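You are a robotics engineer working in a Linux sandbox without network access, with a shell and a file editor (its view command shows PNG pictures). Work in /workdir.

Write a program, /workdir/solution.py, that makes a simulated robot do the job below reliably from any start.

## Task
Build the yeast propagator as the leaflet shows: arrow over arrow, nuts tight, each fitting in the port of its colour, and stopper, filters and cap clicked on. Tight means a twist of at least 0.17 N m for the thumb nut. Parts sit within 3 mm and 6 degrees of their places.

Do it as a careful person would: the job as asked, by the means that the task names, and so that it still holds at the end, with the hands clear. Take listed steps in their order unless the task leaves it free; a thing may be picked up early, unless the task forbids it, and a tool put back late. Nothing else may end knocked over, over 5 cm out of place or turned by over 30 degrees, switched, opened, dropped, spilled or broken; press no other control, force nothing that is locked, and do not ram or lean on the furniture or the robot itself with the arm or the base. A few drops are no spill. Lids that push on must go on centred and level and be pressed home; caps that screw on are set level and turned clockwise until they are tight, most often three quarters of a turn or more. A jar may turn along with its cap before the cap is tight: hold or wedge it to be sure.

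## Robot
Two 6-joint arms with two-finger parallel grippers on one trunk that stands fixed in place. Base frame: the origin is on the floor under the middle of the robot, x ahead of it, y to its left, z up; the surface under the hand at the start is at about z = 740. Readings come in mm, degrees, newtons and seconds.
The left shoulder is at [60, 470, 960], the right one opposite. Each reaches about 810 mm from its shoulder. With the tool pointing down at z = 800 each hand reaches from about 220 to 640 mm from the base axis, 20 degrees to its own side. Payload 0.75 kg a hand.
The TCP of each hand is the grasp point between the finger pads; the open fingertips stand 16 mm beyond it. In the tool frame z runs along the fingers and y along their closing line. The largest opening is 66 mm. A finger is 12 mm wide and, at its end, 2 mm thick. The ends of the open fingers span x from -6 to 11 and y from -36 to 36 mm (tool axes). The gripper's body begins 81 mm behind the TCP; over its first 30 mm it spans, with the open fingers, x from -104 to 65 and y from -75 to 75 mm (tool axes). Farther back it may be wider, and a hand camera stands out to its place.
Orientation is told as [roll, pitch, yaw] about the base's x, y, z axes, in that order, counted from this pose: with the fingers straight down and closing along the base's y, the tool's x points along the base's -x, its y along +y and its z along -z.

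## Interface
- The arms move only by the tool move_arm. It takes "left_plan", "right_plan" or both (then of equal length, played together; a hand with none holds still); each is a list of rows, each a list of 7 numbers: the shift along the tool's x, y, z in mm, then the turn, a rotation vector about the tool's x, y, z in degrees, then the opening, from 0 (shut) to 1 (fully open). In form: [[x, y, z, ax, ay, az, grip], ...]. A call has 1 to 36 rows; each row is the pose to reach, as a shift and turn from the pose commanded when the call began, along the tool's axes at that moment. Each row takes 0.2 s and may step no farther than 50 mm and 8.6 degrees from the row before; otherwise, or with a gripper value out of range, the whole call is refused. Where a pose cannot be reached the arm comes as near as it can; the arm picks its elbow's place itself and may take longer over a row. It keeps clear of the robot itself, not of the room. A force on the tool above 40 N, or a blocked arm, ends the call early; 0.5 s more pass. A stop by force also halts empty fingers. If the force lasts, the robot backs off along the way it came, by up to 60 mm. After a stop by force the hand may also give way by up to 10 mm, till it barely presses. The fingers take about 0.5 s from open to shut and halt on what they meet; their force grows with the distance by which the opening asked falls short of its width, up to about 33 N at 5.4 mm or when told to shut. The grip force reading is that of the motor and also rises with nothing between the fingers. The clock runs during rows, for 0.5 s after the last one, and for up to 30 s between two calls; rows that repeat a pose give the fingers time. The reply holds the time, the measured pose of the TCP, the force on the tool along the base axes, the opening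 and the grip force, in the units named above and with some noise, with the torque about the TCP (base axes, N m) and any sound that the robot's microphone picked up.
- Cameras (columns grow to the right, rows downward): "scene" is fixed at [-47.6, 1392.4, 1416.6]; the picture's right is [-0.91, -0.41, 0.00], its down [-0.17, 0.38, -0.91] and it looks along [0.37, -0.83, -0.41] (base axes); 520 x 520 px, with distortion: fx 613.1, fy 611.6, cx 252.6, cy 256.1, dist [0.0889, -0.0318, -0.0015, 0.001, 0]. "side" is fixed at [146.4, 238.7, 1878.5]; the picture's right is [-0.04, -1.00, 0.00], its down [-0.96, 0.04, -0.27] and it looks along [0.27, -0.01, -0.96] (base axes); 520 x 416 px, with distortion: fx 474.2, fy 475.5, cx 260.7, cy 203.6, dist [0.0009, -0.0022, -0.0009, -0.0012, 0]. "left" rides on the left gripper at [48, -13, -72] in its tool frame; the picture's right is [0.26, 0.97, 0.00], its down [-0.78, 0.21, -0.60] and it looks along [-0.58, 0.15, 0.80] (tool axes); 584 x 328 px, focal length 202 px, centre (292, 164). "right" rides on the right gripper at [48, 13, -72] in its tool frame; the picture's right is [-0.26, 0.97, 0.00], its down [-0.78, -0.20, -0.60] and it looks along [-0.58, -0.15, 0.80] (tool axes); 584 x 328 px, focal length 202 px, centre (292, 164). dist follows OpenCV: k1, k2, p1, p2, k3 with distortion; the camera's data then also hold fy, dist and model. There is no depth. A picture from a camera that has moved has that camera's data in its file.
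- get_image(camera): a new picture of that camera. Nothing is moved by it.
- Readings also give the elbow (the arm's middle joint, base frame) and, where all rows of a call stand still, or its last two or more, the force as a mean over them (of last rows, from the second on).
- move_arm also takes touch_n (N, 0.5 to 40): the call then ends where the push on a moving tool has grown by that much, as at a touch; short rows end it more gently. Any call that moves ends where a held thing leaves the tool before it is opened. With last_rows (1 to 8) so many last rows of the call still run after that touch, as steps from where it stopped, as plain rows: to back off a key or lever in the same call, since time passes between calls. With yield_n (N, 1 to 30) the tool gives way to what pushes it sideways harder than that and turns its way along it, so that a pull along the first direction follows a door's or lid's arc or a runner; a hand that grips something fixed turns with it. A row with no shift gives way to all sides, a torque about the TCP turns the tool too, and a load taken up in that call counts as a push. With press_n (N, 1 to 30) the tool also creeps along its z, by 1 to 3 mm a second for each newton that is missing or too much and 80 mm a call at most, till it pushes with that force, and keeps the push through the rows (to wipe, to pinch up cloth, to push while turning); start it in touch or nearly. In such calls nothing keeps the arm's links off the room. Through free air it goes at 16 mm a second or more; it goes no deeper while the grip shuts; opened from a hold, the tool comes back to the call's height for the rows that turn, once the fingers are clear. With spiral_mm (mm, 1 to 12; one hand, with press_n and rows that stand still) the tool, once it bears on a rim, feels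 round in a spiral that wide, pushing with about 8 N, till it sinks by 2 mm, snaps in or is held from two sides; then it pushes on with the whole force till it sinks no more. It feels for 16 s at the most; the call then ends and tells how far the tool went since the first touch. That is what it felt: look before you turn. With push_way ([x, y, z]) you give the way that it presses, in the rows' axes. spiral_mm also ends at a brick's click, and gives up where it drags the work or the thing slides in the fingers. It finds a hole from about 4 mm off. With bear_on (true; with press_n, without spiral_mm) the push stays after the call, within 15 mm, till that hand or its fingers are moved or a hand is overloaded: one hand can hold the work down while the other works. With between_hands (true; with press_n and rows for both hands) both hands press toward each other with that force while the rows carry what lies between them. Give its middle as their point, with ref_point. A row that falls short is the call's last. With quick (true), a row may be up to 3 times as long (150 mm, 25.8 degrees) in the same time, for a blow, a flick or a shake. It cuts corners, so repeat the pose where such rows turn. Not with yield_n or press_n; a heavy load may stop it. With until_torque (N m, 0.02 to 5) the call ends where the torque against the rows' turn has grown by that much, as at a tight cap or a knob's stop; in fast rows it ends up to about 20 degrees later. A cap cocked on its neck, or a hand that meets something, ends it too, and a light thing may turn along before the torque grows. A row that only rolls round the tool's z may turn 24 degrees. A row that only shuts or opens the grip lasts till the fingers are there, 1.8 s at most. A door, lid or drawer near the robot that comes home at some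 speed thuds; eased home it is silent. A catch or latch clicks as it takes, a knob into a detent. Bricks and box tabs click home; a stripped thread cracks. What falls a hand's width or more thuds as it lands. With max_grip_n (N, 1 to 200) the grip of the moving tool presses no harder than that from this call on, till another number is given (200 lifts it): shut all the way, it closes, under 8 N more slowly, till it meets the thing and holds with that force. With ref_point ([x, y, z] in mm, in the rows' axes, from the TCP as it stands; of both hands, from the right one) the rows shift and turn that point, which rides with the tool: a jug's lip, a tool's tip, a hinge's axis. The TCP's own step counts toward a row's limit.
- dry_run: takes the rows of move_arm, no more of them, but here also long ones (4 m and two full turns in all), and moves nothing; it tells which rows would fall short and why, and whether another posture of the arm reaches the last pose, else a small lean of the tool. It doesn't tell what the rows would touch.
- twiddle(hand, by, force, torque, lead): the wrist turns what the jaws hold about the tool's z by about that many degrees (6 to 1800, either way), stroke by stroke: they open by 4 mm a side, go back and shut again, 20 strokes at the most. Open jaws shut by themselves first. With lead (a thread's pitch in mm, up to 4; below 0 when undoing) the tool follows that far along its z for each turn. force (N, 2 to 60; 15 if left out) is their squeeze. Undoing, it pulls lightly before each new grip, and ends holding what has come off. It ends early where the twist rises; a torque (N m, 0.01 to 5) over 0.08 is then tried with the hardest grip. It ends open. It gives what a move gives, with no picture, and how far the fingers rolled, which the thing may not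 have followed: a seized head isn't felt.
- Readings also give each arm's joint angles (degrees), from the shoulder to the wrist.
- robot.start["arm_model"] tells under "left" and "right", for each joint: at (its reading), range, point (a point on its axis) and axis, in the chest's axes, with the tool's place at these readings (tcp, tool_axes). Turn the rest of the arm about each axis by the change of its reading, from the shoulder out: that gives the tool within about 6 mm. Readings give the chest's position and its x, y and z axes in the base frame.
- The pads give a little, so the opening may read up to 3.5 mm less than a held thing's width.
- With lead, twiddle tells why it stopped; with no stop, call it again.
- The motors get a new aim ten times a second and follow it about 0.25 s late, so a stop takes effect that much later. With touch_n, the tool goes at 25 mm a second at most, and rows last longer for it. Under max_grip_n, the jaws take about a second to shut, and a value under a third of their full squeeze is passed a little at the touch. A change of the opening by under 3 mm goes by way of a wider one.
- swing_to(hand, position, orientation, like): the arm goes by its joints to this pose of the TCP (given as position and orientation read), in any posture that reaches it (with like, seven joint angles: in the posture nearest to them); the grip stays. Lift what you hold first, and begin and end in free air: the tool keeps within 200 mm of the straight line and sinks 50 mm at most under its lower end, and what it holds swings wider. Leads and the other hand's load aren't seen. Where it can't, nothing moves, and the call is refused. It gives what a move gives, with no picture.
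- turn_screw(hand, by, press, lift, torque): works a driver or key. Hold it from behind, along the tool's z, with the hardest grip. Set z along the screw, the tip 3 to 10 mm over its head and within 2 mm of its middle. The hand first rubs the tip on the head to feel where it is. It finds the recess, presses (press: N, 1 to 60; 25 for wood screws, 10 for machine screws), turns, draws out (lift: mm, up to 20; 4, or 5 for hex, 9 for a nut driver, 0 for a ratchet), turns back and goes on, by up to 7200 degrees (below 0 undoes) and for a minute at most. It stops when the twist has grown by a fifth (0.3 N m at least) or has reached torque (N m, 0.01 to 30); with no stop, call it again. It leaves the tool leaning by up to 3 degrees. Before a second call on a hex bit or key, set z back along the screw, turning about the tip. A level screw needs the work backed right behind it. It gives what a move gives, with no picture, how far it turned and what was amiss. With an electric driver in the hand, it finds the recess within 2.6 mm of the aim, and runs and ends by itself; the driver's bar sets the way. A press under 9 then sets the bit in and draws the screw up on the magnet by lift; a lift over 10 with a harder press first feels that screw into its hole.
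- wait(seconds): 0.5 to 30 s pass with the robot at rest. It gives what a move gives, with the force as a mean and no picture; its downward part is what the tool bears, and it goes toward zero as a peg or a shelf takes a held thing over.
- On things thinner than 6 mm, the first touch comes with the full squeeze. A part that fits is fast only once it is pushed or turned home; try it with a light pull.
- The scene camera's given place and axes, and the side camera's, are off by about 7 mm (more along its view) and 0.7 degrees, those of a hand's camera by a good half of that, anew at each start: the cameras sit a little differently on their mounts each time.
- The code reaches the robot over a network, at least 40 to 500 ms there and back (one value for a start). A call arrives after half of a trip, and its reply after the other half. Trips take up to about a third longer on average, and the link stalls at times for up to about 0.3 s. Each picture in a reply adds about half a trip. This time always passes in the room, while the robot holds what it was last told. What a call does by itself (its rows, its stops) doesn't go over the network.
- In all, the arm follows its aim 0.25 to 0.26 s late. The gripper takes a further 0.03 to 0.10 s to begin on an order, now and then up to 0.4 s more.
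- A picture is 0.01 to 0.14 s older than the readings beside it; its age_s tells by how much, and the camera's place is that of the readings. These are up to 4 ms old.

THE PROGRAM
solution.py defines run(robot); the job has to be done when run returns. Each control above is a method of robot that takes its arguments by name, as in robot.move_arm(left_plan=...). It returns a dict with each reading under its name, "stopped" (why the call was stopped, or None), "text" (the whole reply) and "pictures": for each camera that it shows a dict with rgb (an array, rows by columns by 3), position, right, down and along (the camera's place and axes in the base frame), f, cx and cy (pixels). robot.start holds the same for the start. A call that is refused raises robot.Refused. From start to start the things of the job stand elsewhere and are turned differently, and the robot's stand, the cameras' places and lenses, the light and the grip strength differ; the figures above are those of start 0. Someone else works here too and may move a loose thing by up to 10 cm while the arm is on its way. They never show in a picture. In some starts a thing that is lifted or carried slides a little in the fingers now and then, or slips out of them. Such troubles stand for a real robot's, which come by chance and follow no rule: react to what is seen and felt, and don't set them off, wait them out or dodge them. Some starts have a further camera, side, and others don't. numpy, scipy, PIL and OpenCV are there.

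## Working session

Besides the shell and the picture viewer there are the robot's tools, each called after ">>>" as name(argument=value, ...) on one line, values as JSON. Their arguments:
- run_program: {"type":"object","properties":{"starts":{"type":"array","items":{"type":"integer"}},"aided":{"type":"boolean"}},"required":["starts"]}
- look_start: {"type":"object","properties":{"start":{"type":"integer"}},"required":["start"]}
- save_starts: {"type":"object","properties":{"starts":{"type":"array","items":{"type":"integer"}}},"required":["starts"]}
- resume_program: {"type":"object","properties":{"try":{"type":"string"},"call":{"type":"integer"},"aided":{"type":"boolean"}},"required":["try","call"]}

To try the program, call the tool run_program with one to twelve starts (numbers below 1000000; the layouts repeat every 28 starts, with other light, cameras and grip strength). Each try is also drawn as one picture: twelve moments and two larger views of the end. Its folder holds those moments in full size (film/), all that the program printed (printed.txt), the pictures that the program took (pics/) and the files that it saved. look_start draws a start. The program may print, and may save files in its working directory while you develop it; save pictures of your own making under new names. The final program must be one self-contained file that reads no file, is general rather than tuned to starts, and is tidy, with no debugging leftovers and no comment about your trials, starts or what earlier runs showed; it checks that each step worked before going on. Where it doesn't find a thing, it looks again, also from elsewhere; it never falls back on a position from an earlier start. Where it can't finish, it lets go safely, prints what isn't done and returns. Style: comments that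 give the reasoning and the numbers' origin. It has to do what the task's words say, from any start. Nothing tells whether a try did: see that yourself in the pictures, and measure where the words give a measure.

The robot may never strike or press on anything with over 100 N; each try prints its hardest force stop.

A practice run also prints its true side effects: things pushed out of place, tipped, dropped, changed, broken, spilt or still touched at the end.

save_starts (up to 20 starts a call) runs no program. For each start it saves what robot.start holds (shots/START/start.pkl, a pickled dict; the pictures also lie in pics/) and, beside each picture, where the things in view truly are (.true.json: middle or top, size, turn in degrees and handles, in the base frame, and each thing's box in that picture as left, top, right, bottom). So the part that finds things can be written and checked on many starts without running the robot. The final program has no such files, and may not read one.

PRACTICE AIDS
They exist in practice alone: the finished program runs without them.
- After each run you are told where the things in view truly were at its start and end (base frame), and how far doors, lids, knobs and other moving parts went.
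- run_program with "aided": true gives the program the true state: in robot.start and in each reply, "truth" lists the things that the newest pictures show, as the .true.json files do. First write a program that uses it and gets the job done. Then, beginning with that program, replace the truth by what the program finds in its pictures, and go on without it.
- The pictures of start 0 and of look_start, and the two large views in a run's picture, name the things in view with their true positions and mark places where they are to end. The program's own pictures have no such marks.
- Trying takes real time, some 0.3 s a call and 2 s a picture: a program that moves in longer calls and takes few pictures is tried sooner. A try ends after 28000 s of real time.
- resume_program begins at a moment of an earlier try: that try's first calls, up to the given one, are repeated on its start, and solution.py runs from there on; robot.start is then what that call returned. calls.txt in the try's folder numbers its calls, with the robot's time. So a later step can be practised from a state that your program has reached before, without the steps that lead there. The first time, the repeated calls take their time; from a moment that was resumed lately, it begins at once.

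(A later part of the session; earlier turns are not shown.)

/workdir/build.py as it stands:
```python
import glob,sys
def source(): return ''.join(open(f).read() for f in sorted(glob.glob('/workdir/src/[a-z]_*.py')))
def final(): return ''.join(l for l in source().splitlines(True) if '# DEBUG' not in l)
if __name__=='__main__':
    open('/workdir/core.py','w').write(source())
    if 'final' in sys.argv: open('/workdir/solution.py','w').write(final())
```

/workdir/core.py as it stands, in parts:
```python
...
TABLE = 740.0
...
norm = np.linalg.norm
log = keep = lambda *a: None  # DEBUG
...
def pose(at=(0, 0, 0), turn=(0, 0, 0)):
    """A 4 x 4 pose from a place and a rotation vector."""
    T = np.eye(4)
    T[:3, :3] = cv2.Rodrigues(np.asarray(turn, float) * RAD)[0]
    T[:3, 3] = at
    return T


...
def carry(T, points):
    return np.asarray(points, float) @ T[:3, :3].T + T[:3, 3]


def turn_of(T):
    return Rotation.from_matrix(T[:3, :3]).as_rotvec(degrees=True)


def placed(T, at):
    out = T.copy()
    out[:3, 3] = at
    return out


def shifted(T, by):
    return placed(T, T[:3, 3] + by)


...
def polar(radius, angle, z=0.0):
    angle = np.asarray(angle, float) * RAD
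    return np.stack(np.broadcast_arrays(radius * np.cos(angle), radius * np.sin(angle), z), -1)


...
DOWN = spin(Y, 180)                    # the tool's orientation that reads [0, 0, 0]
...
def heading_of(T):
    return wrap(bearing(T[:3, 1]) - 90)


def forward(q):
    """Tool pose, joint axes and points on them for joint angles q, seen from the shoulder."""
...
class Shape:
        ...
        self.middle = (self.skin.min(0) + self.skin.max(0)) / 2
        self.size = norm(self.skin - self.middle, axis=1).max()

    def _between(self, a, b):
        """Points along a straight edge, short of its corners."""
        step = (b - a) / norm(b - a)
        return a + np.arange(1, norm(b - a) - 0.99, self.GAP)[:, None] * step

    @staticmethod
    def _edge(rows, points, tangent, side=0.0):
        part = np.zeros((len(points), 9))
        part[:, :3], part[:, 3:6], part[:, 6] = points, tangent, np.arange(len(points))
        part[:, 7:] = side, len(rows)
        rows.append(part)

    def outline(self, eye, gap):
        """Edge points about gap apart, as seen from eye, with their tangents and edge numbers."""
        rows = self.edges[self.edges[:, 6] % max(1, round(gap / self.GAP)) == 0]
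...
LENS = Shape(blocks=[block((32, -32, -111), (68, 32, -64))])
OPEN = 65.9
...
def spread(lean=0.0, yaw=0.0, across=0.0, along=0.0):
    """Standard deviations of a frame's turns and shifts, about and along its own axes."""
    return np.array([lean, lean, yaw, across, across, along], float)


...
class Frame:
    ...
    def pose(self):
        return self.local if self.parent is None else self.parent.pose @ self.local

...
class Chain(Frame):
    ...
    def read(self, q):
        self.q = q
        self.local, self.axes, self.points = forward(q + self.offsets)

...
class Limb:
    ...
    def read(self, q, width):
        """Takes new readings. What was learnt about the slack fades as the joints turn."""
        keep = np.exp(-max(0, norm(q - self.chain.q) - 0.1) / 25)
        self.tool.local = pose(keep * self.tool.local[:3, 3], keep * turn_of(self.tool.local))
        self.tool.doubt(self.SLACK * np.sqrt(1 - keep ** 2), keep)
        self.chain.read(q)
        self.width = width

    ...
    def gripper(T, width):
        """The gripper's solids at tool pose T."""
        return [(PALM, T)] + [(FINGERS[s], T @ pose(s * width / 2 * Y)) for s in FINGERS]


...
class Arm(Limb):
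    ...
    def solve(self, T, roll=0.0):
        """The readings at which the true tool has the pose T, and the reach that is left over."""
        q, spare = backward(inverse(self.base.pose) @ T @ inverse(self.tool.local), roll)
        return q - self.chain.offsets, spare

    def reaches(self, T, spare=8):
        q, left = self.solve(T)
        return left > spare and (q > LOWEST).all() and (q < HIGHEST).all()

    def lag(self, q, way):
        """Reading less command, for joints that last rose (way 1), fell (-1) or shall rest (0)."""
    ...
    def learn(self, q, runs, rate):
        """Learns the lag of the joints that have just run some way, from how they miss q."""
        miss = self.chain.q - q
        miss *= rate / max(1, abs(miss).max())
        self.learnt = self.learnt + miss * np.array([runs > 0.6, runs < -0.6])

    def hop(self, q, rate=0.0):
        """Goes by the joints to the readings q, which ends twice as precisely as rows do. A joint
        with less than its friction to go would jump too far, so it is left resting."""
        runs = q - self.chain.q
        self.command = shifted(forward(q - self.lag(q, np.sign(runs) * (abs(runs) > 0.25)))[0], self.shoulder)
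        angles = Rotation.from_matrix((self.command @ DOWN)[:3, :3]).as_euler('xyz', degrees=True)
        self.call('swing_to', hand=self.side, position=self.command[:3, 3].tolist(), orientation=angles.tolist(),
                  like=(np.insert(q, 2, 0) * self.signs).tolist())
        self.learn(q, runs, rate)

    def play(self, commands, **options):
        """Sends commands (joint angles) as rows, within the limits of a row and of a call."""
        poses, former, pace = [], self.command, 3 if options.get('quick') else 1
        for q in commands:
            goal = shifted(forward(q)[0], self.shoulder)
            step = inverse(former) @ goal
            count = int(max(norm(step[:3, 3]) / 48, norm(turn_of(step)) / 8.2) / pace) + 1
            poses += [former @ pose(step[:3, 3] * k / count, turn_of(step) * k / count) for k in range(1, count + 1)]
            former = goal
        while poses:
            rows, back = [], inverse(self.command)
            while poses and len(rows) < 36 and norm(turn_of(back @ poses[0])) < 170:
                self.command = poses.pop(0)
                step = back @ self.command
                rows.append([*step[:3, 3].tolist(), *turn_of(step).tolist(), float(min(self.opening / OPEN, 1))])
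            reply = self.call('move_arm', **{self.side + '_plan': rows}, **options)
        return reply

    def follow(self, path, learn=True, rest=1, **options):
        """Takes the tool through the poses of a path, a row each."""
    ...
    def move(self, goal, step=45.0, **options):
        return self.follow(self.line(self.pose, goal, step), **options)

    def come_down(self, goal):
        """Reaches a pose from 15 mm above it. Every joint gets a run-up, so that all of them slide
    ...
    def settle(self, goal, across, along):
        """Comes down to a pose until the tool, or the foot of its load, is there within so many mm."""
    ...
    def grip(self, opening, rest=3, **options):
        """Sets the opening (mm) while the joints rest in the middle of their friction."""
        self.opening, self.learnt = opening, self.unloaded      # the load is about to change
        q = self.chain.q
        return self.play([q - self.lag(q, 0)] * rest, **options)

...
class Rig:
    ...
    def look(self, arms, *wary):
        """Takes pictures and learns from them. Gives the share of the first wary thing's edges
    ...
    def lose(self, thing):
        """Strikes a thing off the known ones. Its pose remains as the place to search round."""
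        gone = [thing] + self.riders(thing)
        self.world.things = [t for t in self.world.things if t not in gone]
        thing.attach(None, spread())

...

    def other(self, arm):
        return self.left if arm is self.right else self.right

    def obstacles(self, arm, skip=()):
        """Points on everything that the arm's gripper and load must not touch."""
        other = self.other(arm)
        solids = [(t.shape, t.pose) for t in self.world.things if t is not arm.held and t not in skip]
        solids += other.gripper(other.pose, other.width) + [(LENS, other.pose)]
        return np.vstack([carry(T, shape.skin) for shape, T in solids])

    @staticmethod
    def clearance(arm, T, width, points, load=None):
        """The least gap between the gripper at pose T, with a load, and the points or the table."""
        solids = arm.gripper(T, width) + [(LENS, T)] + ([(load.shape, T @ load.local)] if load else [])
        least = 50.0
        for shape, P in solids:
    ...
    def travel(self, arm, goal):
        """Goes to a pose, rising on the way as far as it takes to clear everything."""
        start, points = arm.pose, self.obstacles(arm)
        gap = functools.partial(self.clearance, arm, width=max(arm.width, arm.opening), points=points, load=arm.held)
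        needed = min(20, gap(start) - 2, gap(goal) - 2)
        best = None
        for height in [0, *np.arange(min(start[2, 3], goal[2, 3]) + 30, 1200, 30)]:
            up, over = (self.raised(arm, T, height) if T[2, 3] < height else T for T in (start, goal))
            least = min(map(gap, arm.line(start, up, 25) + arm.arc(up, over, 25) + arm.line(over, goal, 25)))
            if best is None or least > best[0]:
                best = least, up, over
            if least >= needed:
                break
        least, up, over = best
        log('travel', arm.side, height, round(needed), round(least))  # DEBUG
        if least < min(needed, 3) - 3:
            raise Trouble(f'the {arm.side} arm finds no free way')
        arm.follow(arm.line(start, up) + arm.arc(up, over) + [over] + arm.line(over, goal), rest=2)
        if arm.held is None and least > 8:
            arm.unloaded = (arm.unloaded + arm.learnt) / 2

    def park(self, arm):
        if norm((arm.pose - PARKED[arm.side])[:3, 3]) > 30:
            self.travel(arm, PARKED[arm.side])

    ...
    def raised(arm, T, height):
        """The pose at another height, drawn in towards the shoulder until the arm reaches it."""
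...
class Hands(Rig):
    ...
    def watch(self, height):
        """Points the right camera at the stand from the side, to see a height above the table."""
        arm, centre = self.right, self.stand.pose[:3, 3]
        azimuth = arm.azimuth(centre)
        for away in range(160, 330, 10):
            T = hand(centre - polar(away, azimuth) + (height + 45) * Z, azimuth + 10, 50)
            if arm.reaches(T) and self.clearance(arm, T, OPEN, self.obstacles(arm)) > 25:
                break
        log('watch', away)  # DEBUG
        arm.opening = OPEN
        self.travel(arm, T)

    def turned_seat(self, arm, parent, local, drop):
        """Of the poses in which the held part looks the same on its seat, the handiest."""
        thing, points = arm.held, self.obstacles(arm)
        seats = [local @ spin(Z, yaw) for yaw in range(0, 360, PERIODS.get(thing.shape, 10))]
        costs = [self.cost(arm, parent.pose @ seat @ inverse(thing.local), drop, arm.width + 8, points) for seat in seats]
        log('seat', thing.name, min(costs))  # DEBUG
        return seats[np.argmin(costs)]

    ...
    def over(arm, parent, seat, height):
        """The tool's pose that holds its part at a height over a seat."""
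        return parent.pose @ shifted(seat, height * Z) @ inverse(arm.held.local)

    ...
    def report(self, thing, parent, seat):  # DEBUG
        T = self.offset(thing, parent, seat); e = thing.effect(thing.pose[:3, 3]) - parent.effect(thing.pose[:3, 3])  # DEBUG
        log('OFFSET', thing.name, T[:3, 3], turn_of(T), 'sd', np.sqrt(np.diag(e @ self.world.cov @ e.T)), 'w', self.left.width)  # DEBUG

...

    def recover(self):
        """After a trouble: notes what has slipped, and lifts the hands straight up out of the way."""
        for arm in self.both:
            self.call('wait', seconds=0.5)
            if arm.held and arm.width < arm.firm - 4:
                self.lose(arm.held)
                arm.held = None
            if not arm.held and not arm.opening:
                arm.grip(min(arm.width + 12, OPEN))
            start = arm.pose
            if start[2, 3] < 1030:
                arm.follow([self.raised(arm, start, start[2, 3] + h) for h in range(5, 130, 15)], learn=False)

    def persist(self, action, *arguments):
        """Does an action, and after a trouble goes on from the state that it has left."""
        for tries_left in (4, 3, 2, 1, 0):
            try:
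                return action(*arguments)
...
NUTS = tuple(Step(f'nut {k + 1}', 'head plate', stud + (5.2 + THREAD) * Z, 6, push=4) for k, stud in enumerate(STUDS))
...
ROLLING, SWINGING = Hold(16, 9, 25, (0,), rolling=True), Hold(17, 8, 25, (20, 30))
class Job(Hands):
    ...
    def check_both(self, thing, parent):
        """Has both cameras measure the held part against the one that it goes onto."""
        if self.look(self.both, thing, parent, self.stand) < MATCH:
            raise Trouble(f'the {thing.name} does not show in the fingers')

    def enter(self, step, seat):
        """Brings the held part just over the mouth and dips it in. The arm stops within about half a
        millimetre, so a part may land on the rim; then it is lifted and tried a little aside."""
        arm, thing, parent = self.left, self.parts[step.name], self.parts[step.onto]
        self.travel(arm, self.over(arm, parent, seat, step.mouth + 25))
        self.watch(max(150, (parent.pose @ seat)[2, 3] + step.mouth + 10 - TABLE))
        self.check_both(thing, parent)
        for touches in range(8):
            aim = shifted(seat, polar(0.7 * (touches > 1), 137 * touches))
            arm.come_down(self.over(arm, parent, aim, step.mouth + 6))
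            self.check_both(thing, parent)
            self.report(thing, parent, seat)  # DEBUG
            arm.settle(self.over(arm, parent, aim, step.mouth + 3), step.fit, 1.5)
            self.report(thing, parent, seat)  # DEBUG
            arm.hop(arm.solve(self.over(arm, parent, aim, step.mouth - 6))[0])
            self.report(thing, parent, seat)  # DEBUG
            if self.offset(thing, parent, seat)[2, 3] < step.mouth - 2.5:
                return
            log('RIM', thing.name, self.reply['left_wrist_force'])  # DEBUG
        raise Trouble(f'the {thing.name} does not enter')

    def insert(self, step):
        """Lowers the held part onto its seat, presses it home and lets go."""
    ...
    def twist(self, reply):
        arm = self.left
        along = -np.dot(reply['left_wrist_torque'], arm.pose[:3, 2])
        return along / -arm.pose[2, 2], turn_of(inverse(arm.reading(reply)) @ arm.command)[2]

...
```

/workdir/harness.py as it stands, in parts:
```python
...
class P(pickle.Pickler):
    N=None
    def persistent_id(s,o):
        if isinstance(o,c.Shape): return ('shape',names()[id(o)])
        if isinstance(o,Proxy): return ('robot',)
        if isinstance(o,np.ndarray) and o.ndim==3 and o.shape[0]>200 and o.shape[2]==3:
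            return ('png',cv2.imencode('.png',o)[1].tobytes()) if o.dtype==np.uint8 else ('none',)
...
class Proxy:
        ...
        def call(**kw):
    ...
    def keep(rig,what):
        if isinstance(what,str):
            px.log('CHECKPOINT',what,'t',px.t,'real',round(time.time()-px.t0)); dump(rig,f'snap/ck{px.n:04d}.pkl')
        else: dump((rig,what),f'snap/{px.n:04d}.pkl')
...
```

```bash
cd /workdir && cat > ed.py <<'E'
def sub(f,a,b,n=1):
    f=f if '/' in f else __import__('glob').glob(f'/workdir/src/{f}_*.py')[0]
    s=open(f).read(); assert s.count(a)>=1,(f,a); open(f,'w').write(s.replace(a,b,n))
def between(f,a,b,new):
    f=__import__('glob').glob(f'/workdir/src/{f}_*.py')[0]
    s=open(f).read(); i=s.index(a); j=s.index(b,i) if b else len(s); open(f,'w').write(s[:i]+new+s[j:])
E
python - <<'E'
from ed import *
between('f','    def hop(self','    def play(self','''    def hop(self, q, rate=0.0):
        """Goes by the joints to the readings q, which ends twice as precisely as rows do. A joint
        with less than its friction to go would jump too far, so it is left resting."""
        runs = q - self.chain.q
        command = q - self.lag(q, np.sign(runs) * (abs(runs) > 0.25))
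        former, self.command = self.command, shifted(forward(command)[0], self.shoulder)
        angles = Rotation.from_matrix((self.command @ DOWN)[:3, :3]).as_euler('xyz', degrees=True)
        try:
            self.call('swing_to', hand=self.side, position=self.command[:3, 3].tolist(),
                      orientation=angles.tolist(), like=(np.insert(q, 2, 0) * self.signs).tolist())
        except self.rig.robot.Refused:      # it is, close to the other hand
            self.command = former
            self.play([command] * 2)
        self.learn(q, runs, rate)

''')
between('g','    def other(self','    @staticmethod\n    def clearance','''    def other(self, arm):
        return self.left if arm is self.right else self.right

    @staticmethod
    def hull(arm):
        """Points on an arm's gripper."""
        solids = arm.gripper(arm.pose, arm.width) + [(LENS, arm.pose)]
        return np.vstack([carry(T, shape.skin) for shape, T in solids])

    def obstacles(self, arm, skip=()):
        """Points on everything that the arm's gripper and load must not touch."""
        things = [t for t in self.world.things if t is not arm.held and t not in skip]
        return np.vstack([carry(t.pose, t.shape.skin) for t in things] + [self.hull(self.other(arm))])

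''')
sub('g','''        start, points = arm.pose, self.obstacles(arm)
''','''        other = self.other(arm)
        if not other.held and self.clearance(arm, goal, OPEN, self.hull(other)) < 30:
            self.park(other)
        start, points = arm.pose, self.obstacles(arm)
''')
sub('g','''            least = min(map(gap''','''            if not all(arm.reaches(T) for T in (up, over) if T[2, 3] == height):
                break
            least = min(map(gap''')
sub('h','self.obstacles(arm)) > 25:','self.obstacles(arm)) > 40:')
between('h','    def recover(self','    def persist','''    def recover(self):
        """After a trouble: notes what has slipped, and lifts the hands straight up out of the way."""
        self.call('wait', seconds=0.5)
        for arm in self.both:
            if arm.held and arm.width < arm.firm - 4:
                self.lose(arm.held)
                arm.held = None
            if not arm.held and not arm.opening:
                arm.grip(min(arm.width + 12, OPEN))
            start, points, path = arm.pose, self.obstacles(arm), []
            for height in range(10, 140, 15):
                path.append(self.raised(arm, start, start[2, 3] + height))
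                if path[-1][2, 3] > TABLE + 150 and self.clearance(arm, path[-1], arm.width, points, arm.held) > 20:
                    break
            arm.follow(path, learn=False)

''')
E
python build.py && cat > solution.py <<'E'
import sys; sys.path.insert(0,'/workdir')
import harness, exp4
def run(robot): harness.run(robot,exp4.main,('021_start8',509))
E
```

```text
(no output)
```

>>> resume_program(try="021_start8", call=509)

```text
start 8: the program ran to its end; ended at 1088 s after 177 calls; force stops 0; side effects: none; picture: runs/030_start8/film.png
truly, at the start (base frame, mm): propagator stand middle [522.0, 145.0, 821.0], turned -92.0 degrees; culture vessel middle [370.0, 364.0, 792.0], turned -90.0 degrees; baffle cage middle [335.0, -11.0, 782.0], turned -93.0 degrees; impeller middle [316.0, -123.0, 754.0], turned -90.0 degrees; impeller middle [295.0, -259.0, 754.0], turned -87.0 degrees; vessel gasket middle [354.0, 573.0, 746.0], turned -105.0 degrees; head plate middle [559.0, 429.0, 754.0], turned -92.0 degrees; acidity probe middle [648.0, -17.0, 820.0], turned -93.0 degrees; oxygen probe middle [646.0, -63.0, 820.0], turned -93.0 degrees; temperature probe middle [643.0, -109.0, 820.0], turned -93.0 degrees; air pipe middle [641.0, -155.0, 815.0], turned -93.0 degrees; sample pipe middle [639.0, -201.0, 815.0], turned -93.0 degrees; exhaust condenser middle [636.0, -247.0, 867.0], turned -93.0 degrees; thumb nut middle [402.0, -111.0, 752.0], turned -4.0 degrees; thumb nut middle [401.0, -212.0, 752.0], turned -27.0 degrees; thumb nut middle [385.0, -272.0, 752.0], turned 18.0 degrees
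truly, at the end (base frame, mm): propagator stand middle [517.0, 137.0, 821.0], turned -88.0 degrees; culture vessel middle [517.0, 136.0, 827.0], turned -86.0 degrees; baffle cage middle [517.0, 136.0, 822.0], turned -88.0 degrees; impeller middle [518.0, 136.0, 805.0], turned -28.0 degrees; impeller middle [517.0, 135.0, 833.0], turned -28.0 degrees; head plate middle [517.0, 136.0, 898.0], turned -88.0 degrees; acidity probe middle [648.0, -17.0, 820.0], turned -93.0 degrees; oxygen probe middle [646.0, -63.0, 820.0], turned -93.0 degrees; temperature probe middle [643.0, -109.0, 820.0], turned -93.0 degrees; air pipe middle [641.0, -155.0, 815.0], turned -93.0 degrees; sample pipe middle [639.0, -201.0, 815.0], turned -93.0 degrees; exhaust condenser middle [636.0, -247.0, 867.0], turned -93.0 degrees; thumb nut middle [472.0, 68.0, 901.0], turned -59.0 degrees; thumb nut middle [600.0, 140.0, 902.0], turned 123.0 degrees; thumb nut middle [467.0, 204.0, 902.0], turned 158.0 degrees; air filter middle [525.0, 2.0, 756.0], turned -64.0 degrees
w 4 (left hand): the held thing left the tool; the commanded pose is now the measured one
```

```bash
cd /workdir && ./lg 030 | grep -v ' [lr] off' | cut -c1-170 | head -150
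```

```text
 509 seat nut 3 .07
 509 travel left 902.83 20 21
 510 watch 190
 510 travel right 0 20 46
 513 look lr head plate:0.88 stand:0.72 nut 3:0.64 cap:0.15
 515 down left off [.5 -.05 -.75] [-.07 .2 .03] F [1.2 -1.0 1.2]
 517 look lr head plate:0.9 stand:0.71 nut 3:0.75 cap:0.14
 517 OFFSET nut 3 [-.33 .19 11.08] [.15 -.18 -.02] w 24.1
 519 down left off [.89 .89 -.36] [.08 .27 .28] F [.1 .0 1.6]
 521 down left off [.12 -.39 .01] [.19 .02 -.27] F [.8 -.5 1.8]
 521 OFFSET nut 3 [-. .33 9.01] [-.18 .04 -.27] w 24.1
 522 OFFSET nut 3 [-.96 1.03 4.91] [.57 .31 .21] w 24.2
 522 RIM nut 3 [.0 1.4 10.0]
 524 down left off [-.09 .05 .33] [.02 -.07 .19] F [.9 -1.6 2.1]
 526 moved nut 3 .62 .75 [-.88 .79 .39] [3.19 3.59 .01]
 526 look lr head plate:0.89 stand:0.7 nut 3:0.75 cap:0.15
 526 OFFSET nut 3 [.77 -.96 12.66] [-4.14 -2.27 .25] w 24.1
 528 down left off [-.44 -.26 .66] [-.27 .01 .07] F [.2 -.9 2.4]
 530 down left off [.09 -.66 -.13] [.12 -.21 .08] F [.1 .2 .7]
 532 down left off [-.14 .57 -.11] [-.02 .17 -.2] F [1.2 -.4 1.5]
 532 OFFSET nut 3 [.02 -.59 8.89] [-.03 -.17 -.2] w 24.1
 533 OFFSET nut 3 [-1.02 .32 5.35] [.28 .1 -.3] w 24.1
 533 RIM nut 3 [-2.5 2.1 9.5]
 535 down left off [.47 .5 -.17] [-.08 .1 -.] F [.8 .1 2.6]
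 537 look lr head plate:0.88 stand:0.71 nut 3:0.73 cap:0.15
 537 OFFSET nut 3 [.17 .09 11.94] [-.55 -.65 -.13] w 24.1
 539 down left off [.07 .18 .39] [.23 -.05 -.13] F [1.4 -1.0 1.9]
 539 OFFSET nut 3 [.02 .44 9.39] [-.2 .13 -.13] w 24.1
 540 OFFSET nut 3 [-.91 1.53 5.52] [.56 .2 .09] w 24.1
 540 RIM nut 3 [-2.3 2.6 8.7]
 542 down left off [-.13 -.15 -.58] [.24 -.06 .18] F [.1 -.1 2.2]
 544 moved nut 3 .59 .74 [-.77 .97 .35] [3.26 3.13 .02]
 544 look lr head plate:0.88 stand:0.71 nut 3:0.74 cap:0.11
 544 OFFSET nut 3 [-.08 -1.27 11.34] [-4.31 -1.72 .29] w 24.1
 546 down left off [.17 .08 -.06] [-.23 -.23 -.07] F [.9 -.5 2.2]
 546 OFFSET nut 3 [-.85 -.25 8.96] [.29 .14 -.07] w 24.1
 547 OFFSET nut 3 [-1.36 .48 6.04] [.55 .3 -.14] w 24.1
 547 RIM nut 3 [-2.9 3.4 8.7]
 549 down left off [.28 .23 .05] [-.1 -.21 -.11] F [1.0 .0 1.7]
 551 look lr head plate:0.88 stand:0.71 nut 3:0.65 cap:0.11
 551 OFFSET nut 3 [.99 -.57 11.64] [-.64 -.19 -.24] w 24.1
 553 down left off [-.25 -.15 -.67] [-.04 .12 .1] F [.7 .0 2.6]
 553 OFFSET nut 3 [1.02 -.09 8.33] [. -.13 .1] w 24.1
 554 OFFSET nut 3 [-.85 1.01 6.07] [.36 .27 .19] w 24.2
 554 RIM nut 3 [-3.6 3.5 9.5]
 556 down left off [.18 .08 -.11] [.06 -.09 .21] F [1.1 -.2 1.1]
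 558 moved nut 3 .63 .75 [-1.11 .53 .57] [4.03 5.14 .02]
 558 look lr head plate:0.88 stand:0.71 nut 3:0.75 cap:0.12
 558 OFFSET nut 3 [.85 -.3 11.93] [-5.57 -3.57 .09] w 24.1
 560 down left off [.99 -.14 -.63] [.19 .1 .15] F [.6 .0 2.0]
 562 down left off [.48 .35 -.07] [.05 -.04 .06] F [.6 -1.2 1.5]
 564 down left off [-.36 .5 .1] [-.04 .2 -.01] F [.4 -2.7 1.7]
 566 down left off [.08 .34 -.38] [-.15 .02 .15] F [-1.1 -.6 2.2]
 566 OFFSET nut 3 [-.57 .32 8.62] [.13 -.07 .15] w 24.1
 567 OFFSET nut 3 [-2.07 2.78 8.19] [.94 .62 -.23] w 24.1
 567 RIM nut 3 [-1.7 -.2 7.9]
 569 down left off [-.32 -.03 .21] [.16 -.13 .13] F [-.2 -.5 2.1]
 571 look lr stand:0.71 head plate:0.88 temperature probe:0.11 air pipe:0.15 sample pipe:0.26 nut 3:0.74
 571 OFFSET nut 3 [1.53 -.01 11.73] [.1 -.02 .02] w 24.1
 573 down left off [.42 .15 .35] [.19 .08 -.13] F [-.5 -1.1 2.5]
 573 OFFSET nut 3 [-.53 -.77 9.34] [-.21 -.01 -.13] w 24.1
 574 OFFSET nut 3 [-1.05 -.79 1.43] [.04 .27 -.07] w 24.1
 575 OFFSET nut 3 [-1.52 -.61 1.54] [.24 .37 .24] w 24.1
 576 press 4 dq [-.14 -.07 .04 -.48 .24 .2] F [.1 -.7 8.1] at [472.02 85.86 919.59]
 576 OFFSET nut 3 [.13 -.69 1.33] [.14 .1 .3] w 24.1
 578 look lr nut 3:0.73 cap:0.23
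 578 OFFSET nut 3 [.49 -1.07 1.54] [-.78 -.62 .27] w 24.1
 582 look lr nut 3:0.82
 582 OFFSET nut 3 [.61 -1.29 .72] [.18 .36 .01] w 33.7
 582 CHECKPOINT nut 3 t 894.2 real 98
 582 travel right 0 20 47
 583 stroke nut 3 305 179.94
 583 travel left 973.55 6 8
 585 look l nut 3:0.93
 587 down left off [-.17 -.15 -1.13] [.45 .23 -.33] F [6.0 -6.0 -.7]
 590 ran .0 twist [.06 .13] w 24.1
 596 ran .83 twist [.02 .39] w 23.2
 602 ran 1.67 twist [.06 .21] w 23.4
 608 ran 2.5 twist [.05 .41] w 23.9
 614 ran 3.33 twist [.03 .31] w 23.6
 620 ran 4.17 twist [.02 .34] w 22.8
 623 look l nut 3:0.89
 623 OFFSET nut 3 [-. . .7] [. . .] w 37.1
 623 CHECKPOINT run down t 978.4 real 294
 623 travel left 0 6 8
 626 look l nut 3:0.92
 628 down left off [-.45 -1.04 -1.15] [.27 .19 -.36] F [9.4 -9.6 .1]
 630 tighten nut 3 0 15 twist .04 lag .07 G 10.0 T [.08 .24 .04]
 631 tighten nut 3 0 30 twist .07 lag .39 G 10.3 T [.21 .11 .07]
 632 tighten nut 3 0 45 twist .03 lag .14 G 10.2 T [.17 .23 .03]
 633 tighten nut 3 0 60 twist .02 lag -.07 G 10.7 T [.09 -.06 .02]
 634 tighten nut 3 0 75 twist .02 lag .33 G 10.7 T [-.11 -.06 .02]
 635 tighten nut 3 0 90 twist .06 lag .35 G 10.2 T [-.05 -.09 .06]
 636 tighten nut 3 0 105 twist .02 lag .35 G 10.4 T [-.07 -.06 .02]
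 637 tighten nut 3 0 120 twist .07 lag .31 G 9.9 T [.17 .12 .07]
 638 tighten nut 3 0 135 twist .05 lag .12 G 9.9 T [.21 .04 .05]
 639 tighten nut 3 0 150 twist .02 lag .26 G 9.7 T [-.09 -.19 .02]
 640 tighten nut 3 0 165 twist .03 lag -.09 G 10.9 T [-.11 -.08 .03]
 641 tighten nut 3 0 180 twist .03 lag .3 G 10.3 T [.01 .13 .03]
 642 tighten nut 3 0 195 twist -.02 lag -.1 G 10.3 T [.21 .2 -.02]
 643 tighten nut 3 0 210 twist .03 lag .13 G 10.3 T [-.1 .02 .03]
 644 tighten nut 3 0 225 twist .03 lag .24 G 10.6 T [.1 .18 .03]
 645 tighten nut 3 0 240 twist .03 lag -.01 G 10.4 T [.14 .0 .03]
 646 tighten nut 3 0 255 twist .05 lag .25 G 10.6 T [.14 .23 .05]
 647 tighten nut 3 0 270 twist .03 lag .42 G 10.9 T [-.08 -.03 .03]
 648 tighten nut 3 0 285 twist .03 lag .29 G 11.3 T [-.02 -.09 .03]
 649 tighten nut 3 0 300 twist .05 lag .26 G 10.3 T [.11 -.04 .05]
 654 tighten nut 3 1 15 twist .03 lag -.02 G 10.8 T [.16 .15 .03]
 655 tighten nut 3 1 30 twist .04 lag .13 G 11.1 T [-.1 -.13 .04]
 656 tighten nut 3 1 45 twist .01 lag .16 G 11.5 T [-.14 -.12 .01]
 657 tighten nut 3 1 60 twist -.0 lag .39 G 11.8 T [-.09 .04 .0]
 658 tighten nut 3 1 75 twist -.01 lag .03 G 11.2 T [-.14 -.18 -.01]
 659 tighten nut 3 1 90 twist .06 lag .17 G 11.2 T [.11 .07 .06]
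 660 tighten nut 3 1 105 twist .01 lag -.04 G 10.3 T [-.09 -.21 .01]
 661 tighten nut 3 1 120 twist .05 lag .22 G 11.2 T [-.13 -.12 .05]
 662 tighten nut 3 1 135 twist .05 lag .33 G 11.0 T [.01 .16 .05]
 663 tighten nut 3 1 150 twist .08 lag .34 G 10.9 T [.1 .12 .08]
 664 tighten nut 3 1 165 twist .04 lag .26 G 10.6 T [-.04 -.18 .04]
 665 tighten nut 3 1 180 twist .06 lag .28 G 10.1 T [-.12 .01 .06]
 666 tighten nut 3 1 195 twist .08 lag .69 G 10.5 T [.08 .2 .08]
 667 tighten nut 3 1 210 twist .07 lag .51 G 10.9 T [-.13 -.28 .07]
 668 tighten nut 3 1 225 twist .11 lag .65 G 10.5 T [.02 -.02 .11]
 669 tighten nut 3 1 240 twist .13 lag 1.15 G 11.6 T [-.01 -.07 .13]
 670 tighten nut 3 1 255 twist .12 lag 1.19 G 12.2 T [-.23 -.1 .12]
 671 tighten nut 3 1 270 twist .09 lag 1.0 G 10.9 T [.25 .07 .09]
 672 tighten nut 3 1 285 twist .08 lag 1.18 G 11.2 T [.06 .09 .08]
 673 tighten nut 3 1 300 twist .11 lag .97 G 10.7 T [.19 .05 .11]
 678 tighten nut 3 2 15 twist .05 lag -.12 G 10.9 T [-.11 -.04 .05]
 679 tighten nut 3 2 30 twist .13 lag -.04 G 10.4 T [.11 .1 .13]
 680 tighten nut 3 2 45 twist .06 lag -.91 G 11.5 T [-.04 -.06 .06]
 681 tighten nut 3 2 60 twist .15 lag -.68 G 10.7 T [.29 .16 .14]
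 682 tighten nut 3 2 75 twist .17 lag -.91 G 10.8 T [.05 .11 .17]
 683 tighten nut 3 2 80 twist .12 lag -1.11 G 10.8 T [.03 .08 .12]
 684 tighten nut 3 2 85 twist .14 lag -1.05 G 10.4 T [.01 -.2 .14]
 685 tighten nut 3 2 90 twist .07 lag -1.6 G 10.3 T [.12 .13 .07]
 686 TEXT move_arm stopped in row 4 (left hand): the held thing left the tool; the commanded pose is now the measured one
 686 Traceback (most recent call last):
 File "/workdir/harness.py", line 59, in run
 try: main(px,job)
 ~~~~^^^^^^^^
 File "/workdir/exp4.py", line 6, in main
 job.build()
 ~~~~~~~~~^^
 File "/workdir/core.py", line 1745, in build
 self.tighten(self.parts[step.name], force, .45)
 ~~~~~~~~~~~~^^^^^^^^^^^^^^^^^^^^^^^^^^^^^^^^^^^^
 File "/workdir/core.py", line 1721, in tighten
 twist, lag = self.twist(arm.follow([tools[k]], learn=False, rest=2, quick=True))
 ~~~~~~~~~~^^^^^^^^^^^^^^^^^^^^^^^^^^^^^^^^^^^^^^^^^^^^^
 File "/workdir/core.py", line 1038, in follow
```

```bash
cd /workdir && M=1 ./lg 030 650 686 | grep ' [lr] off' | sed -E 's/way \[[^]]*\] //' | cut -c1-130; python show.py 030 516,517,525,526,570,571,581,582 crop="nut 3" rad=28 size=340
```

```text
 652 l off [-.11 -.53 -1.83] miss [-.03 .28 -.18 -.04 .03 .28] F [3.6 -4.5 -.7]
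 654 l off [-.51 -.22 -1.04] miss [-.05 .06 .09 -. -.05 -.23] F [9.1 -9.5 -.4]
 655 l off [-.72 -.13 -.73] miss [-.05 .02 .11 -.03 .01 -.4] F [.0 .3 -9.4]
 656 l off [-.62 -.13 -.82] miss [-.02 .08 .02 -.09 .07 -.36] F [-4.7 5.5 -6.8]
 657 l off [-.61 -.22 -.74] miss [-.1 .08 -.02 .11 .08 -.73] F [2.9 -3.1 -5.6]
 658 l off [-.71 -.12 -.75] miss [-.11 -.03 .19 .13 -.06 -.35] F [-2.0 2.0 -9.6]
 659 l off [-.51 -.22 -.84] miss [-.08 .07 .03 .07 .01 -.44] F [2.1 -2.1 -2.8]
 660 l off [-.61 -.12 -.34] miss [-.05 . .06 -. .04 -.23] F [-5.2 6.1 -11.3]
 661 l off [-.51 -.12 -.43] miss [-.03 .07 -.04 -.03 .11 -.43] F [-10.1 9.8 -7.3]
 662 l off [-.41 -.32 -.34] miss [-.07 .1 -.12 .04 .12 -.58] F [9.4 -9.3 .2]
 663 l off [-.41 -.22 -.46] miss [-.05 -.13 .34 .01 -.27 -.58] F [9.9 -10.7 .6]
 664 l off [-.31 -.23 -.61] miss [-.03 .3 -.45 -.03 .4 -.42] F [-10.0 9.0 .1]
 665 l off [-.51 -.31 -.44] miss [-.09 .1 -.1 .08 .12 -.58] F [5.0 -5.2 -2.9]
 666 l off [-.41 -.11 -.58] miss [-.07 -.18 .45 .1 -.34 -.96] F [10.8 -10.5 .9]
 667 l off [-.5 -.63 -.7] miss [-.05 .33 -.48 -.08 .39 -.69] F [-9.3 9.6 -.6]
 668 l off [-.8 -.72 -.63] miss [-.09 .08 -.03 -.04 .04 -.93] F [4.2 -6.2 -2.1]
 669 l off [-.71 -.13 -.44] miss [-.04 -.07 .21 -.06 -.07 -1.37] F [-1.4 1.8 -7.1]
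 670 l off [1.36 .99 -.67] miss [.11 .3 -.44 .17 .28 -1.23] F [-9.0 9.9 .3]
 671 l off [3.75 1.33 -.38] miss [.3 -.07 .21 .16 -.71 -.96] F [14.4 -14.0 .6]
 672 l off [6.17 .45 -.48] miss [.45 .64 -1.11 .04 -.24 -.91] F [9.6 -8.7 4.6]
 673 l off [3.33 -1.46 -.36] miss [.13 .26 -.41 -.02 -.63 -1.07] F [16.5 -15.8 1.2]
 676 l off [-.62 -.24 -2.72] miss [-.06 .2 .15 .01 -.12 .14] F [4.5 -3.9 .0]
 678 l off [-5.84 -6.34 -1.44] miss [-.76 .14 .03 -.33 -.12 -.83] F [-.9 -1.5 -8.8]
 679 l off [-8.39 -8.05 .53] miss [-1. .11 -.29 -.51 .39 -1.14] F [4.5 -8.2 -2.4]
 680 l off [-11.94 -9.77 .46] miss [-1.34 -.36 .61 -.62 -.03 -.58] F [-.7 -5.6 -1.8]
 681 l off [-15.2 -10.91 -.19] miss [-1.66 .28 -.45 -.6 1.32 -1.08] F [-6.1 -.5 12.2]
 682 l off [-18.66 -12.24 .39] miss [-1.95 .05 -.12 -.77 1.46 -1.17] F [-3.8 -1.3 -1.1]
 683 l off [-19.26 -12.25 .6] miss [-1.99 -.05 .03 -.79 1.46 -1.02] F [-6.2 -2.6 -1.6]
 684 l off [-19.73 -13.14 .31] miss [-2.09 .12 -.25 -.78 1.6 -1.12] F [-19.1 14.7 6.1]
 685 l off [-20.73 -13.44 .59] miss [-2.19 -.31 .51 -.77 1.08 -.73] F [-5.8 -.8 .3]
```

View /workdir/v/a.png

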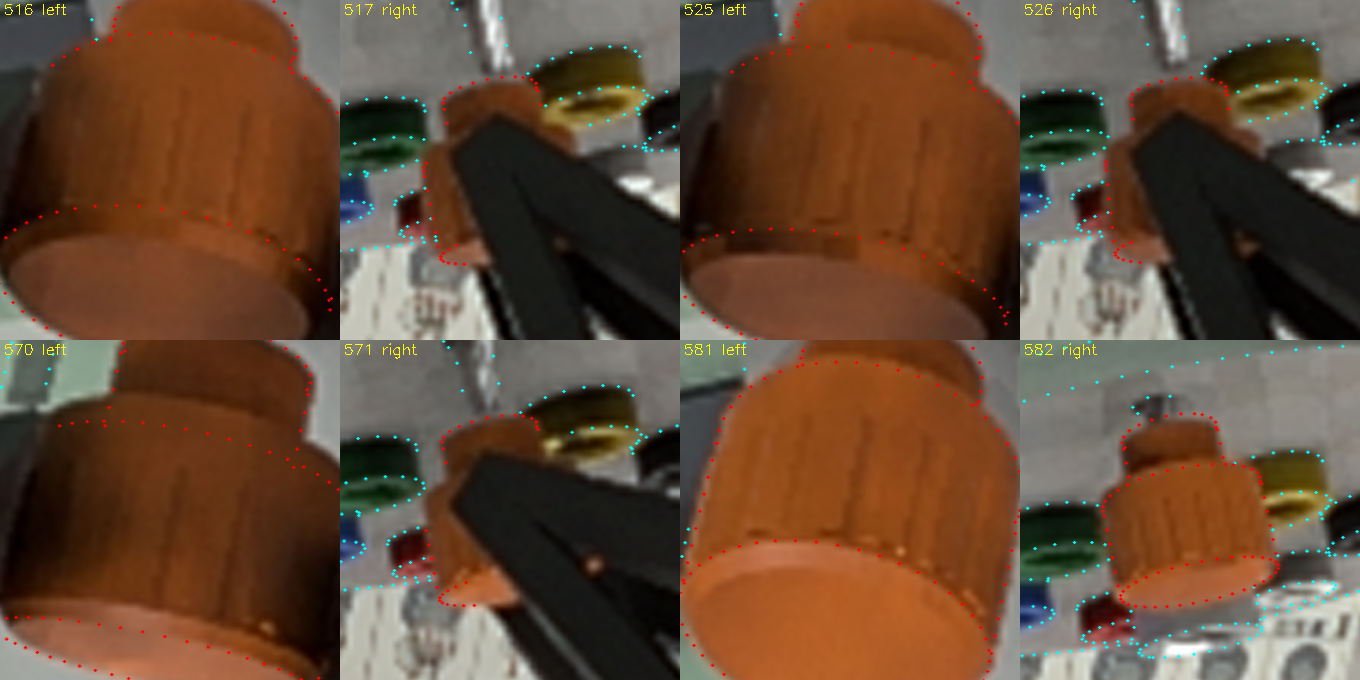

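```bash
cd /workdir && grep -h "closed" runs/*/log.txt | awk '{print $3,$4,$5,$6,$7}' | sort | uniq -c | awk '{$1="";print}' | tr '\n' ';' | cut -c1-1500; echo; for r in 017 018 019 020; do echo == $r; ./lg $r | grep -v ' [lr] off' | cut -c1-140 | awk 'NR<=400' | tail -n +1 | awk '{a[NR]=$0} END{s=int(NR/28)+1; for(i=1;i<=NR;i+=s) print a[i]}'; done
```

```text
 left air pipe 16.60 33.20; left baffle cage 7.30 20.20; left baffle cage 7.30 22.10; left baffle cage 7.40 33.00; left gasket 10.50 33.10 at; left gasket 11.20 22.00 at; left head plate 27.30 33.00; left head plate 27.40 22.20; left impeller 1 16.40 19.70; left impeller 1 16.40 22.00; left impeller 1 16.70 32.80; left impeller 2 16.30 21.80; left impeller 2 16.70 33.40; left nut 1 24.00 21.90; left nut 2 22.90 21.30; left nut 2 23.80 32.70; left nut 3 24.00 22.00; left vessel 5.00 22.40 at; left vessel 5.10 19.80 at; left vessel 5.10 32.80 at; left vessel 5.30 29.70 at; left vessel 5.30 32.80 at; right air pipe 16.40 32.70; right impeller 1 16.90 19.40; right impeller 1 16.90 22.10; right impeller 2 17.20 21.90; right nut 1 23.70 22.10; right nut 2 24.10 21.40;

== 017
 239 turn 55 lag .41 [-.71 -.08 .86] z 920.2 F [1.7 .1 3.9] T .09 w 23.7 None
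 245 look lr nut 2:0.86 impeller 1:0.32
 247 turn 165 lag .36 [-1.01 .77 -.02] z 919.77 F [-11.3 3.5 4.7] T .05 w 24.0 None
 249 turn 275 lag .34 [-.9 1.38 -.43] z 919.36 F [4.7 -1.8 1.0] T .03 w 24.0 None
 255 look lr nut 2:0.92 impeller 1:0.35
 257 turn 385 lag .15 [-1.08 .55 1.15] z 920.45 F [-10.7 2.3 5.3] T .02 w 23.8 None
 259 turn 495 lag .04 [-1.07 1.58 .95] z 920.26 F [5.2 -1.7 2.4] T .02 w 23.8 None
 265 look lr impeller 2:0.19 nut 2:0.91
 267 turn 605 lag .06 [-1.04 .66 1.52] z 920.37 F [-10.1 3.0 5.2] T .03 w 23.7 None
 269 turn 715 lag .14 [-.94 1.39 1.21] z 920.06 F [5.1 -1.8 1.5] T .01 w 23.7 None
 275 look lr impeller 2:0.18 nut 2:0.87 impeller 1:0.39
 277 turn 825 lag .06 [-1.36 .37 1.58] z 919.88 F [-9.5 4.0 5.7] T .02 w 23.6 None
 279 turn 935 lag .15 [-1.33 1.78 .96] z 919.27 F [4.3 -1.3 2.1] T .04 w 23.6 None
 285 look lr impeller 2:0.28 nut 2:0.87 impeller 1:0.3
 287 turn 1045 lag .26 [-1.06 .8 1.74] z 919.48 F [-10.6 2.8 6.7] T .01 w 23.8 None
 289 turn 1155 lag .65 [-.94 1.39 1.23] z 918.97 F [2.0 -1.1 1.1] T .08 w 23.8 None
 295 look lr impeller 2:0.28 nut 2:0.83 impeller 1:0.3
 297 turn 1265 lag -.03 [-.84 .82 1.78] z 918.79 F [-11.6 2.7 5.5] T .01 w 23.4 None
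 299 turn 1375 lag .36 [-1.02 1.32 1.39] z 918.41 F [3.2 -.4 .9] T .04 w 23.4 None
 305 look lr impeller 2:0.31 nut 2:0.8 impeller 1:0.29
 307 turn 1485 lag .27 [-.37 1. 1.05] z 917.47 F [-9.0 3.7 6.0] T .01 w 23.4 None
 309 turn 1595 lag .47 [-1. .91 1.] z 917.43 F [6.5 -2.0 -.7] T .02 w 23.4 None
 315 look lr impeller 2:0.23 nut 2:0.79 impeller 1:0.3
 317 turn 1705 lag .28 [-1.22 .39 1.89] z 917.7 F [-8.2 3.1 6.7] T .03 w 23.8 None
 319 turn 1815 lag .76 [-1.11 2.11 1.57] z 917.39 F [5.3 -2.0 2.1] T .05 w 23.7 None
 325 look lr impeller 2:0.15 nut 2:0.78 impeller 1:0.29
 326 END t 589.8 real 361
== 018
 327 turn 8 lag -.0 standyaw .39 z 916.78 F [-10.4 4.6 3.6] T -.01 w 23.6 None
 329 turn 24 lag .2 standyaw .39 z 916.73 F [-7.7 2.9 4.4] T .06 w 23.6 None
 331 turn 40 lag .39 standyaw .39 z 916.59 F [-9.2 4.0 2.3] T .03 w 23.6 None
 333 turn 56 lag .28 standyaw .39 z 916.59 F [-8.4 3.2 3.9] T .07 w 23.6 None
 335 turn 72 lag .07 standyaw .39 z 916.69 F [-8.5 2.6 .4] T .03 w 23.6 None
 337 turn 88 lag .36 standyaw .39 z 916.68 F [-2.1 .4 .1] T .07 w 23.6 None
 339 turn 104 lag .34 standyaw .39 z 916.56 F [-3.9 .6 .7] T .08 w 23.6 None
 341 turn 120 lag .34 standyaw .39 z 916.46 F [-4.1 .9 .6] T .03 w 23.6 None
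 343 turn 136 lag .74 standyaw .39 z 916.36 F [-3.7 .7 2.3] T .04 w 23.6 None
 345 turn 152 lag .35 standyaw .39 z 916.36 F [-.2 .1 4.4] T .02 w 23.6 None
 347 turn 168 lag .67 standyaw .39 z 916.28 F [.8 -.4 4.3] T .07 w 23.6 None
 349 turn 184 lag .19 standyaw .39 z 916.08 F [5.5 -1.5 .3] T .02 w 23.6 None
 351 turn 200 lag .4 standyaw .39 z 915.91 F [8.2 -2.8 -.2] T .06 w 23.6 None
 353 turn 216 lag .5 standyaw .39 z 915.91 F [3.6 -1.0 .2] T .01 w 23.6 None
 355 turn 232 lag .5 standyaw .39 z 916.09 F [4.0 -.4 -.5] T .04 w 23.6 None
 357 OFFSET nut 2 [-.44 .61 -.92] [-.01 . .] w 23.6
 361 OFFSET nut 2 [-.45 .67 -.98] [.04 .1 .] w 34.7
 361 END t 643.6 real 172
== 019
 368 TEXT move_arm stopped in row 4 (left hand): the held thing left the tool; the commanded pose is now the measured one
 368 Traceback (most recent call last):
 File "/workdir/harness.py", line 59, in run
 try: main(px,job)
 ~~~~^^^^^^^^
 File "/workdir/exp3.py", line 17, in main
 arm.grip(hold.width+8,rest=2); arm.grip(opening,rest=4); c.log('GRIP',opening,job.reply['left_grasp_force'],arm.width)
 ~~~~~~~~^^^^^^^^^^^^^^^^
 File "/workdir/core.py", line 1073, in grip
 return self.play([q - self.lag(q, 0)] * rest, **options)
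 ~~~~~~~~~^^^^^^^^^^^^^^^^^^^^^^^^^^^^^^^^^^^^^^^^
 File "/workdir/core.py", line 1009, in play
 raise Trouble(f"the {self.side} arm was stopped: {reply['stopped']}")
core.Trouble: the left arm was stopped: stopped in row 4 (left hand): the held thing left the tool; the commanded pose is now the measured o

 368 END t 664.7 real 13
== 020
 368 GRIP 10 8.9 23.8
 370 turn 20 lag -.35 G 9.5 z 910.93 F [.2 1.1 -1.0] T .04 w 23.8 None
 372 turn 40 lag -.37 G 9.0 z 911.03 F [.3 .9 -.7] T .07 w 23.8 None
 374 turn 60 lag -.29 G 9.3 z 911.14 F [.2 .3 -2.9] T .06 w 23.8 None
 376 turn 80 lag -.79 G 8.9 z 911.05 F [5.2 -.8 .0] T .09 w 23.8 None
 378 turn 86 lag -.78 G 8.9 z 910.95 F [5.3 -1.3 -.1] T .1 w 23.8 None
 380 turn 92 lag -.68 G 9.0 z 910.95 F [4.7 -.7 .1] T .12 w 23.8 None
 382 turn 98 lag -.68 G 8.8 z 910.97 F [2.0 -.2 -.4] T .07 w 23.8 None
 384 turn 104 lag -1.07 G 8.7 z 911.07 F [5.6 -1.5 -.2] T .12 w 23.8 None
 387 GRIP 18 15.4 23.2
 389 turn 127 lag -.63 G 15.0 z 911.39 F [2.9 -.6 -.6] T .13 w 23.2 None
 391 turn 140 lag -.62 G 15.2 z 911.38 F [1.7 -1.3 .1] T .11 w 23.2 None
 393 turn 146 lag -.62 G 16.0 z 911.28 F [2.7 -.4 .2] T .17 w 23.2 None
 395 turn 152 lag -.71 G 16.3 z 911.28 F [4.4 -2.7 -.3] T .13 w 23.2 None
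 397 turn 158 lag -.72 G 16.3 z 911.29 F [3.8 -1.7 .9] T .11 w 23.2 None
 400 turn 168 lag -.74 G 33.0 z 911.58 F [3.5 -1.8 .2] T .12 w 22.9 None
 402 turn 174 lag -.65 G 33.2 z 911.58 F [2.2 -.7 .5] T .1 w 22.9 None
 404 turn 180 lag -.85 G 32.7 z 911.59 F [3.5 -1.9 -.9] T .11 w 22.9 None
 406 turn 186 lag -.85 G 32.9 z 911.58 F [1.3 -.7 -.1] T .18 w 22.9 None
 408 turn 192 lag -.76 G 32.9 z 911.58 F [2.1 -.6 -.3] T .12 w 22.9 None
 410 turn 198 lag -.86 G 33.4 z 911.58 F [4.4 -2.4 .5] T .14 w 22.9 None
 413 moved head plate .39 .83 [-.61 .67 3.32] [-2.05 -1.47 .53]
 413 moved nut 2 .81 .81 [1.16 -1.03 -.63] [-1.13 .4 -.05]
 413 OFFSET nut 2 [.69 -.39 -1.6] [-1.06 .5 .01] w 22.9
 417 OFFSET nut 2 [.78 -.3 -1.46] [-.86 . .01] w 34.8
 417 END t 717.4 real 97
```

```bash
cd /workdir && cat > exp8.py <<'E'
import core as c, numpy as np
from core import *
def main(robot,job):
    job.reply=robot.start; arm=job.left; rng=np.random.default_rng(0)
    step=NUTS[2]
    thing, parent = job.parts[step.name], job.parts[step.onto]
    seat = job.turned_seat(arm, parent, step.seat, step.drop)
    job.travel(arm, job.over(arm, parent, seat, step.mouth + 25))
    job.watch(max(150, (parent.pose @ seat)[2, 3] + step.mouth + 10 - TABLE))
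    job.check_both(thing,parent)
    arm.come_down(job.over(arm,parent,seat,step.mouth+6)); job.check_both(thing,parent)
    c.log('heading',heading_of(arm.pose),'seat yaw',turn_of(parent.pose@seat)[2])
    def off():
        d=(thing.pose-parent.pose@seat)[:3,3]; return d
    for k in range(36):
        a=polar(rng.uniform(0,1)**.5*1.2,rng.uniform(0,360))
        G=lambda h: shifted(job.over(arm,parent,seat,step.mouth+h),a)
        arm.come_down(G(1.5)); o0=off()
        arm.hop(arm.solve(G(-3))[0]); o1=off()
        c.log('PECK',o0,o1,'F',job.reply['left_wrist_force'][2])
        if k%12==11: arm.come_down(G(5)); job.check_both(thing,parent); job.report(thing,parent,seat)
E
cat > exp9.py <<'E'
import core as c, numpy as np
from core import *
def turn(job,nut,stop,fine):
    arm, tools = job.left, job.stroke(nut)
    arm.opening = SWINGING.opening
    job.travel(arm, shifted(tools[0], 25 * Z))
    job.look([arm], nut, job.stand, nut.parent)
    tools = job.stroke(nut)
    arm.settle(tools[0], 1.0, 1.5)
    total=0; end=False
    for stroke in range(10):
        arm.grip(0, rest=4); p0=(arm.pose-tools[0])[:3,3]
        k=0; tw=[];lg=[];wk=[]
        while k < len(tools) - 1 and not end:
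            k = min(k + fine, len(tools) - 1)
            t,l = job.twist(arm.follow([tools[k]], learn=False, rest=2, quick=True))
            w=norm(((arm.pose-tools[k])[:3,3]-p0)[:2]); tw.append(t); lg.append(l); wk.append(w)
            end=(len(tw)>1 and np.mean(tw[-2:])>stop) or w>4
        total+=k*5
        c.log('TURN',nut.name,'stop',stop,'total',total,'G',job.reply['left_grasp_force'],'step',fine*5)
        c.log('   tw',np.round(np.array(tw)*100).astype(int)); c.log('   lag',np.round(np.array(lg)*10).astype(int)); c.log('   walk',np.round(np.array(wk)).astype(int))
        arm.grip(SWINGING.opening, rest=2)
        if end: break
        arm.follow(tools[::-3] + tools[:1], learn=False, quick=True)
    arm.move(shifted(arm.pose, 25 * Z), 15)
    nut.parent.play=spread(1.5,.5,1,2)
    job.look([arm], nut, job.stand, nut.parent)
    job.report(nut, nut.parent, placed(nut.local, (*nut.local[:2, 3], 5.2))); job.report(nut.parent,job.stand,pose(143*Z)); c.log('stand',job.stand.pose[:3,3],turn_of(job.stand.pose))
    c.keep(job,'turned')
def main(robot,job):
    job.reply=robot.start
    for stop,fine in ((.085,4),(.16,2),(.45,2)):
        for n in ('nut 3','nut 2','nut 1'): turn(job,job.parts[n],stop,fine)
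E
cat > solution.py <<'E'
import sys; sys.path.insert(0,'/workdir')
import harness, exp8, exp9
def run(robot):
    if robot.start['t']<900: harness.run(robot,exp8.main,('021_start8',509))
    else: harness.run(robot,exp9.main,('030_start8',623))
E
```

```text
(no output)
```

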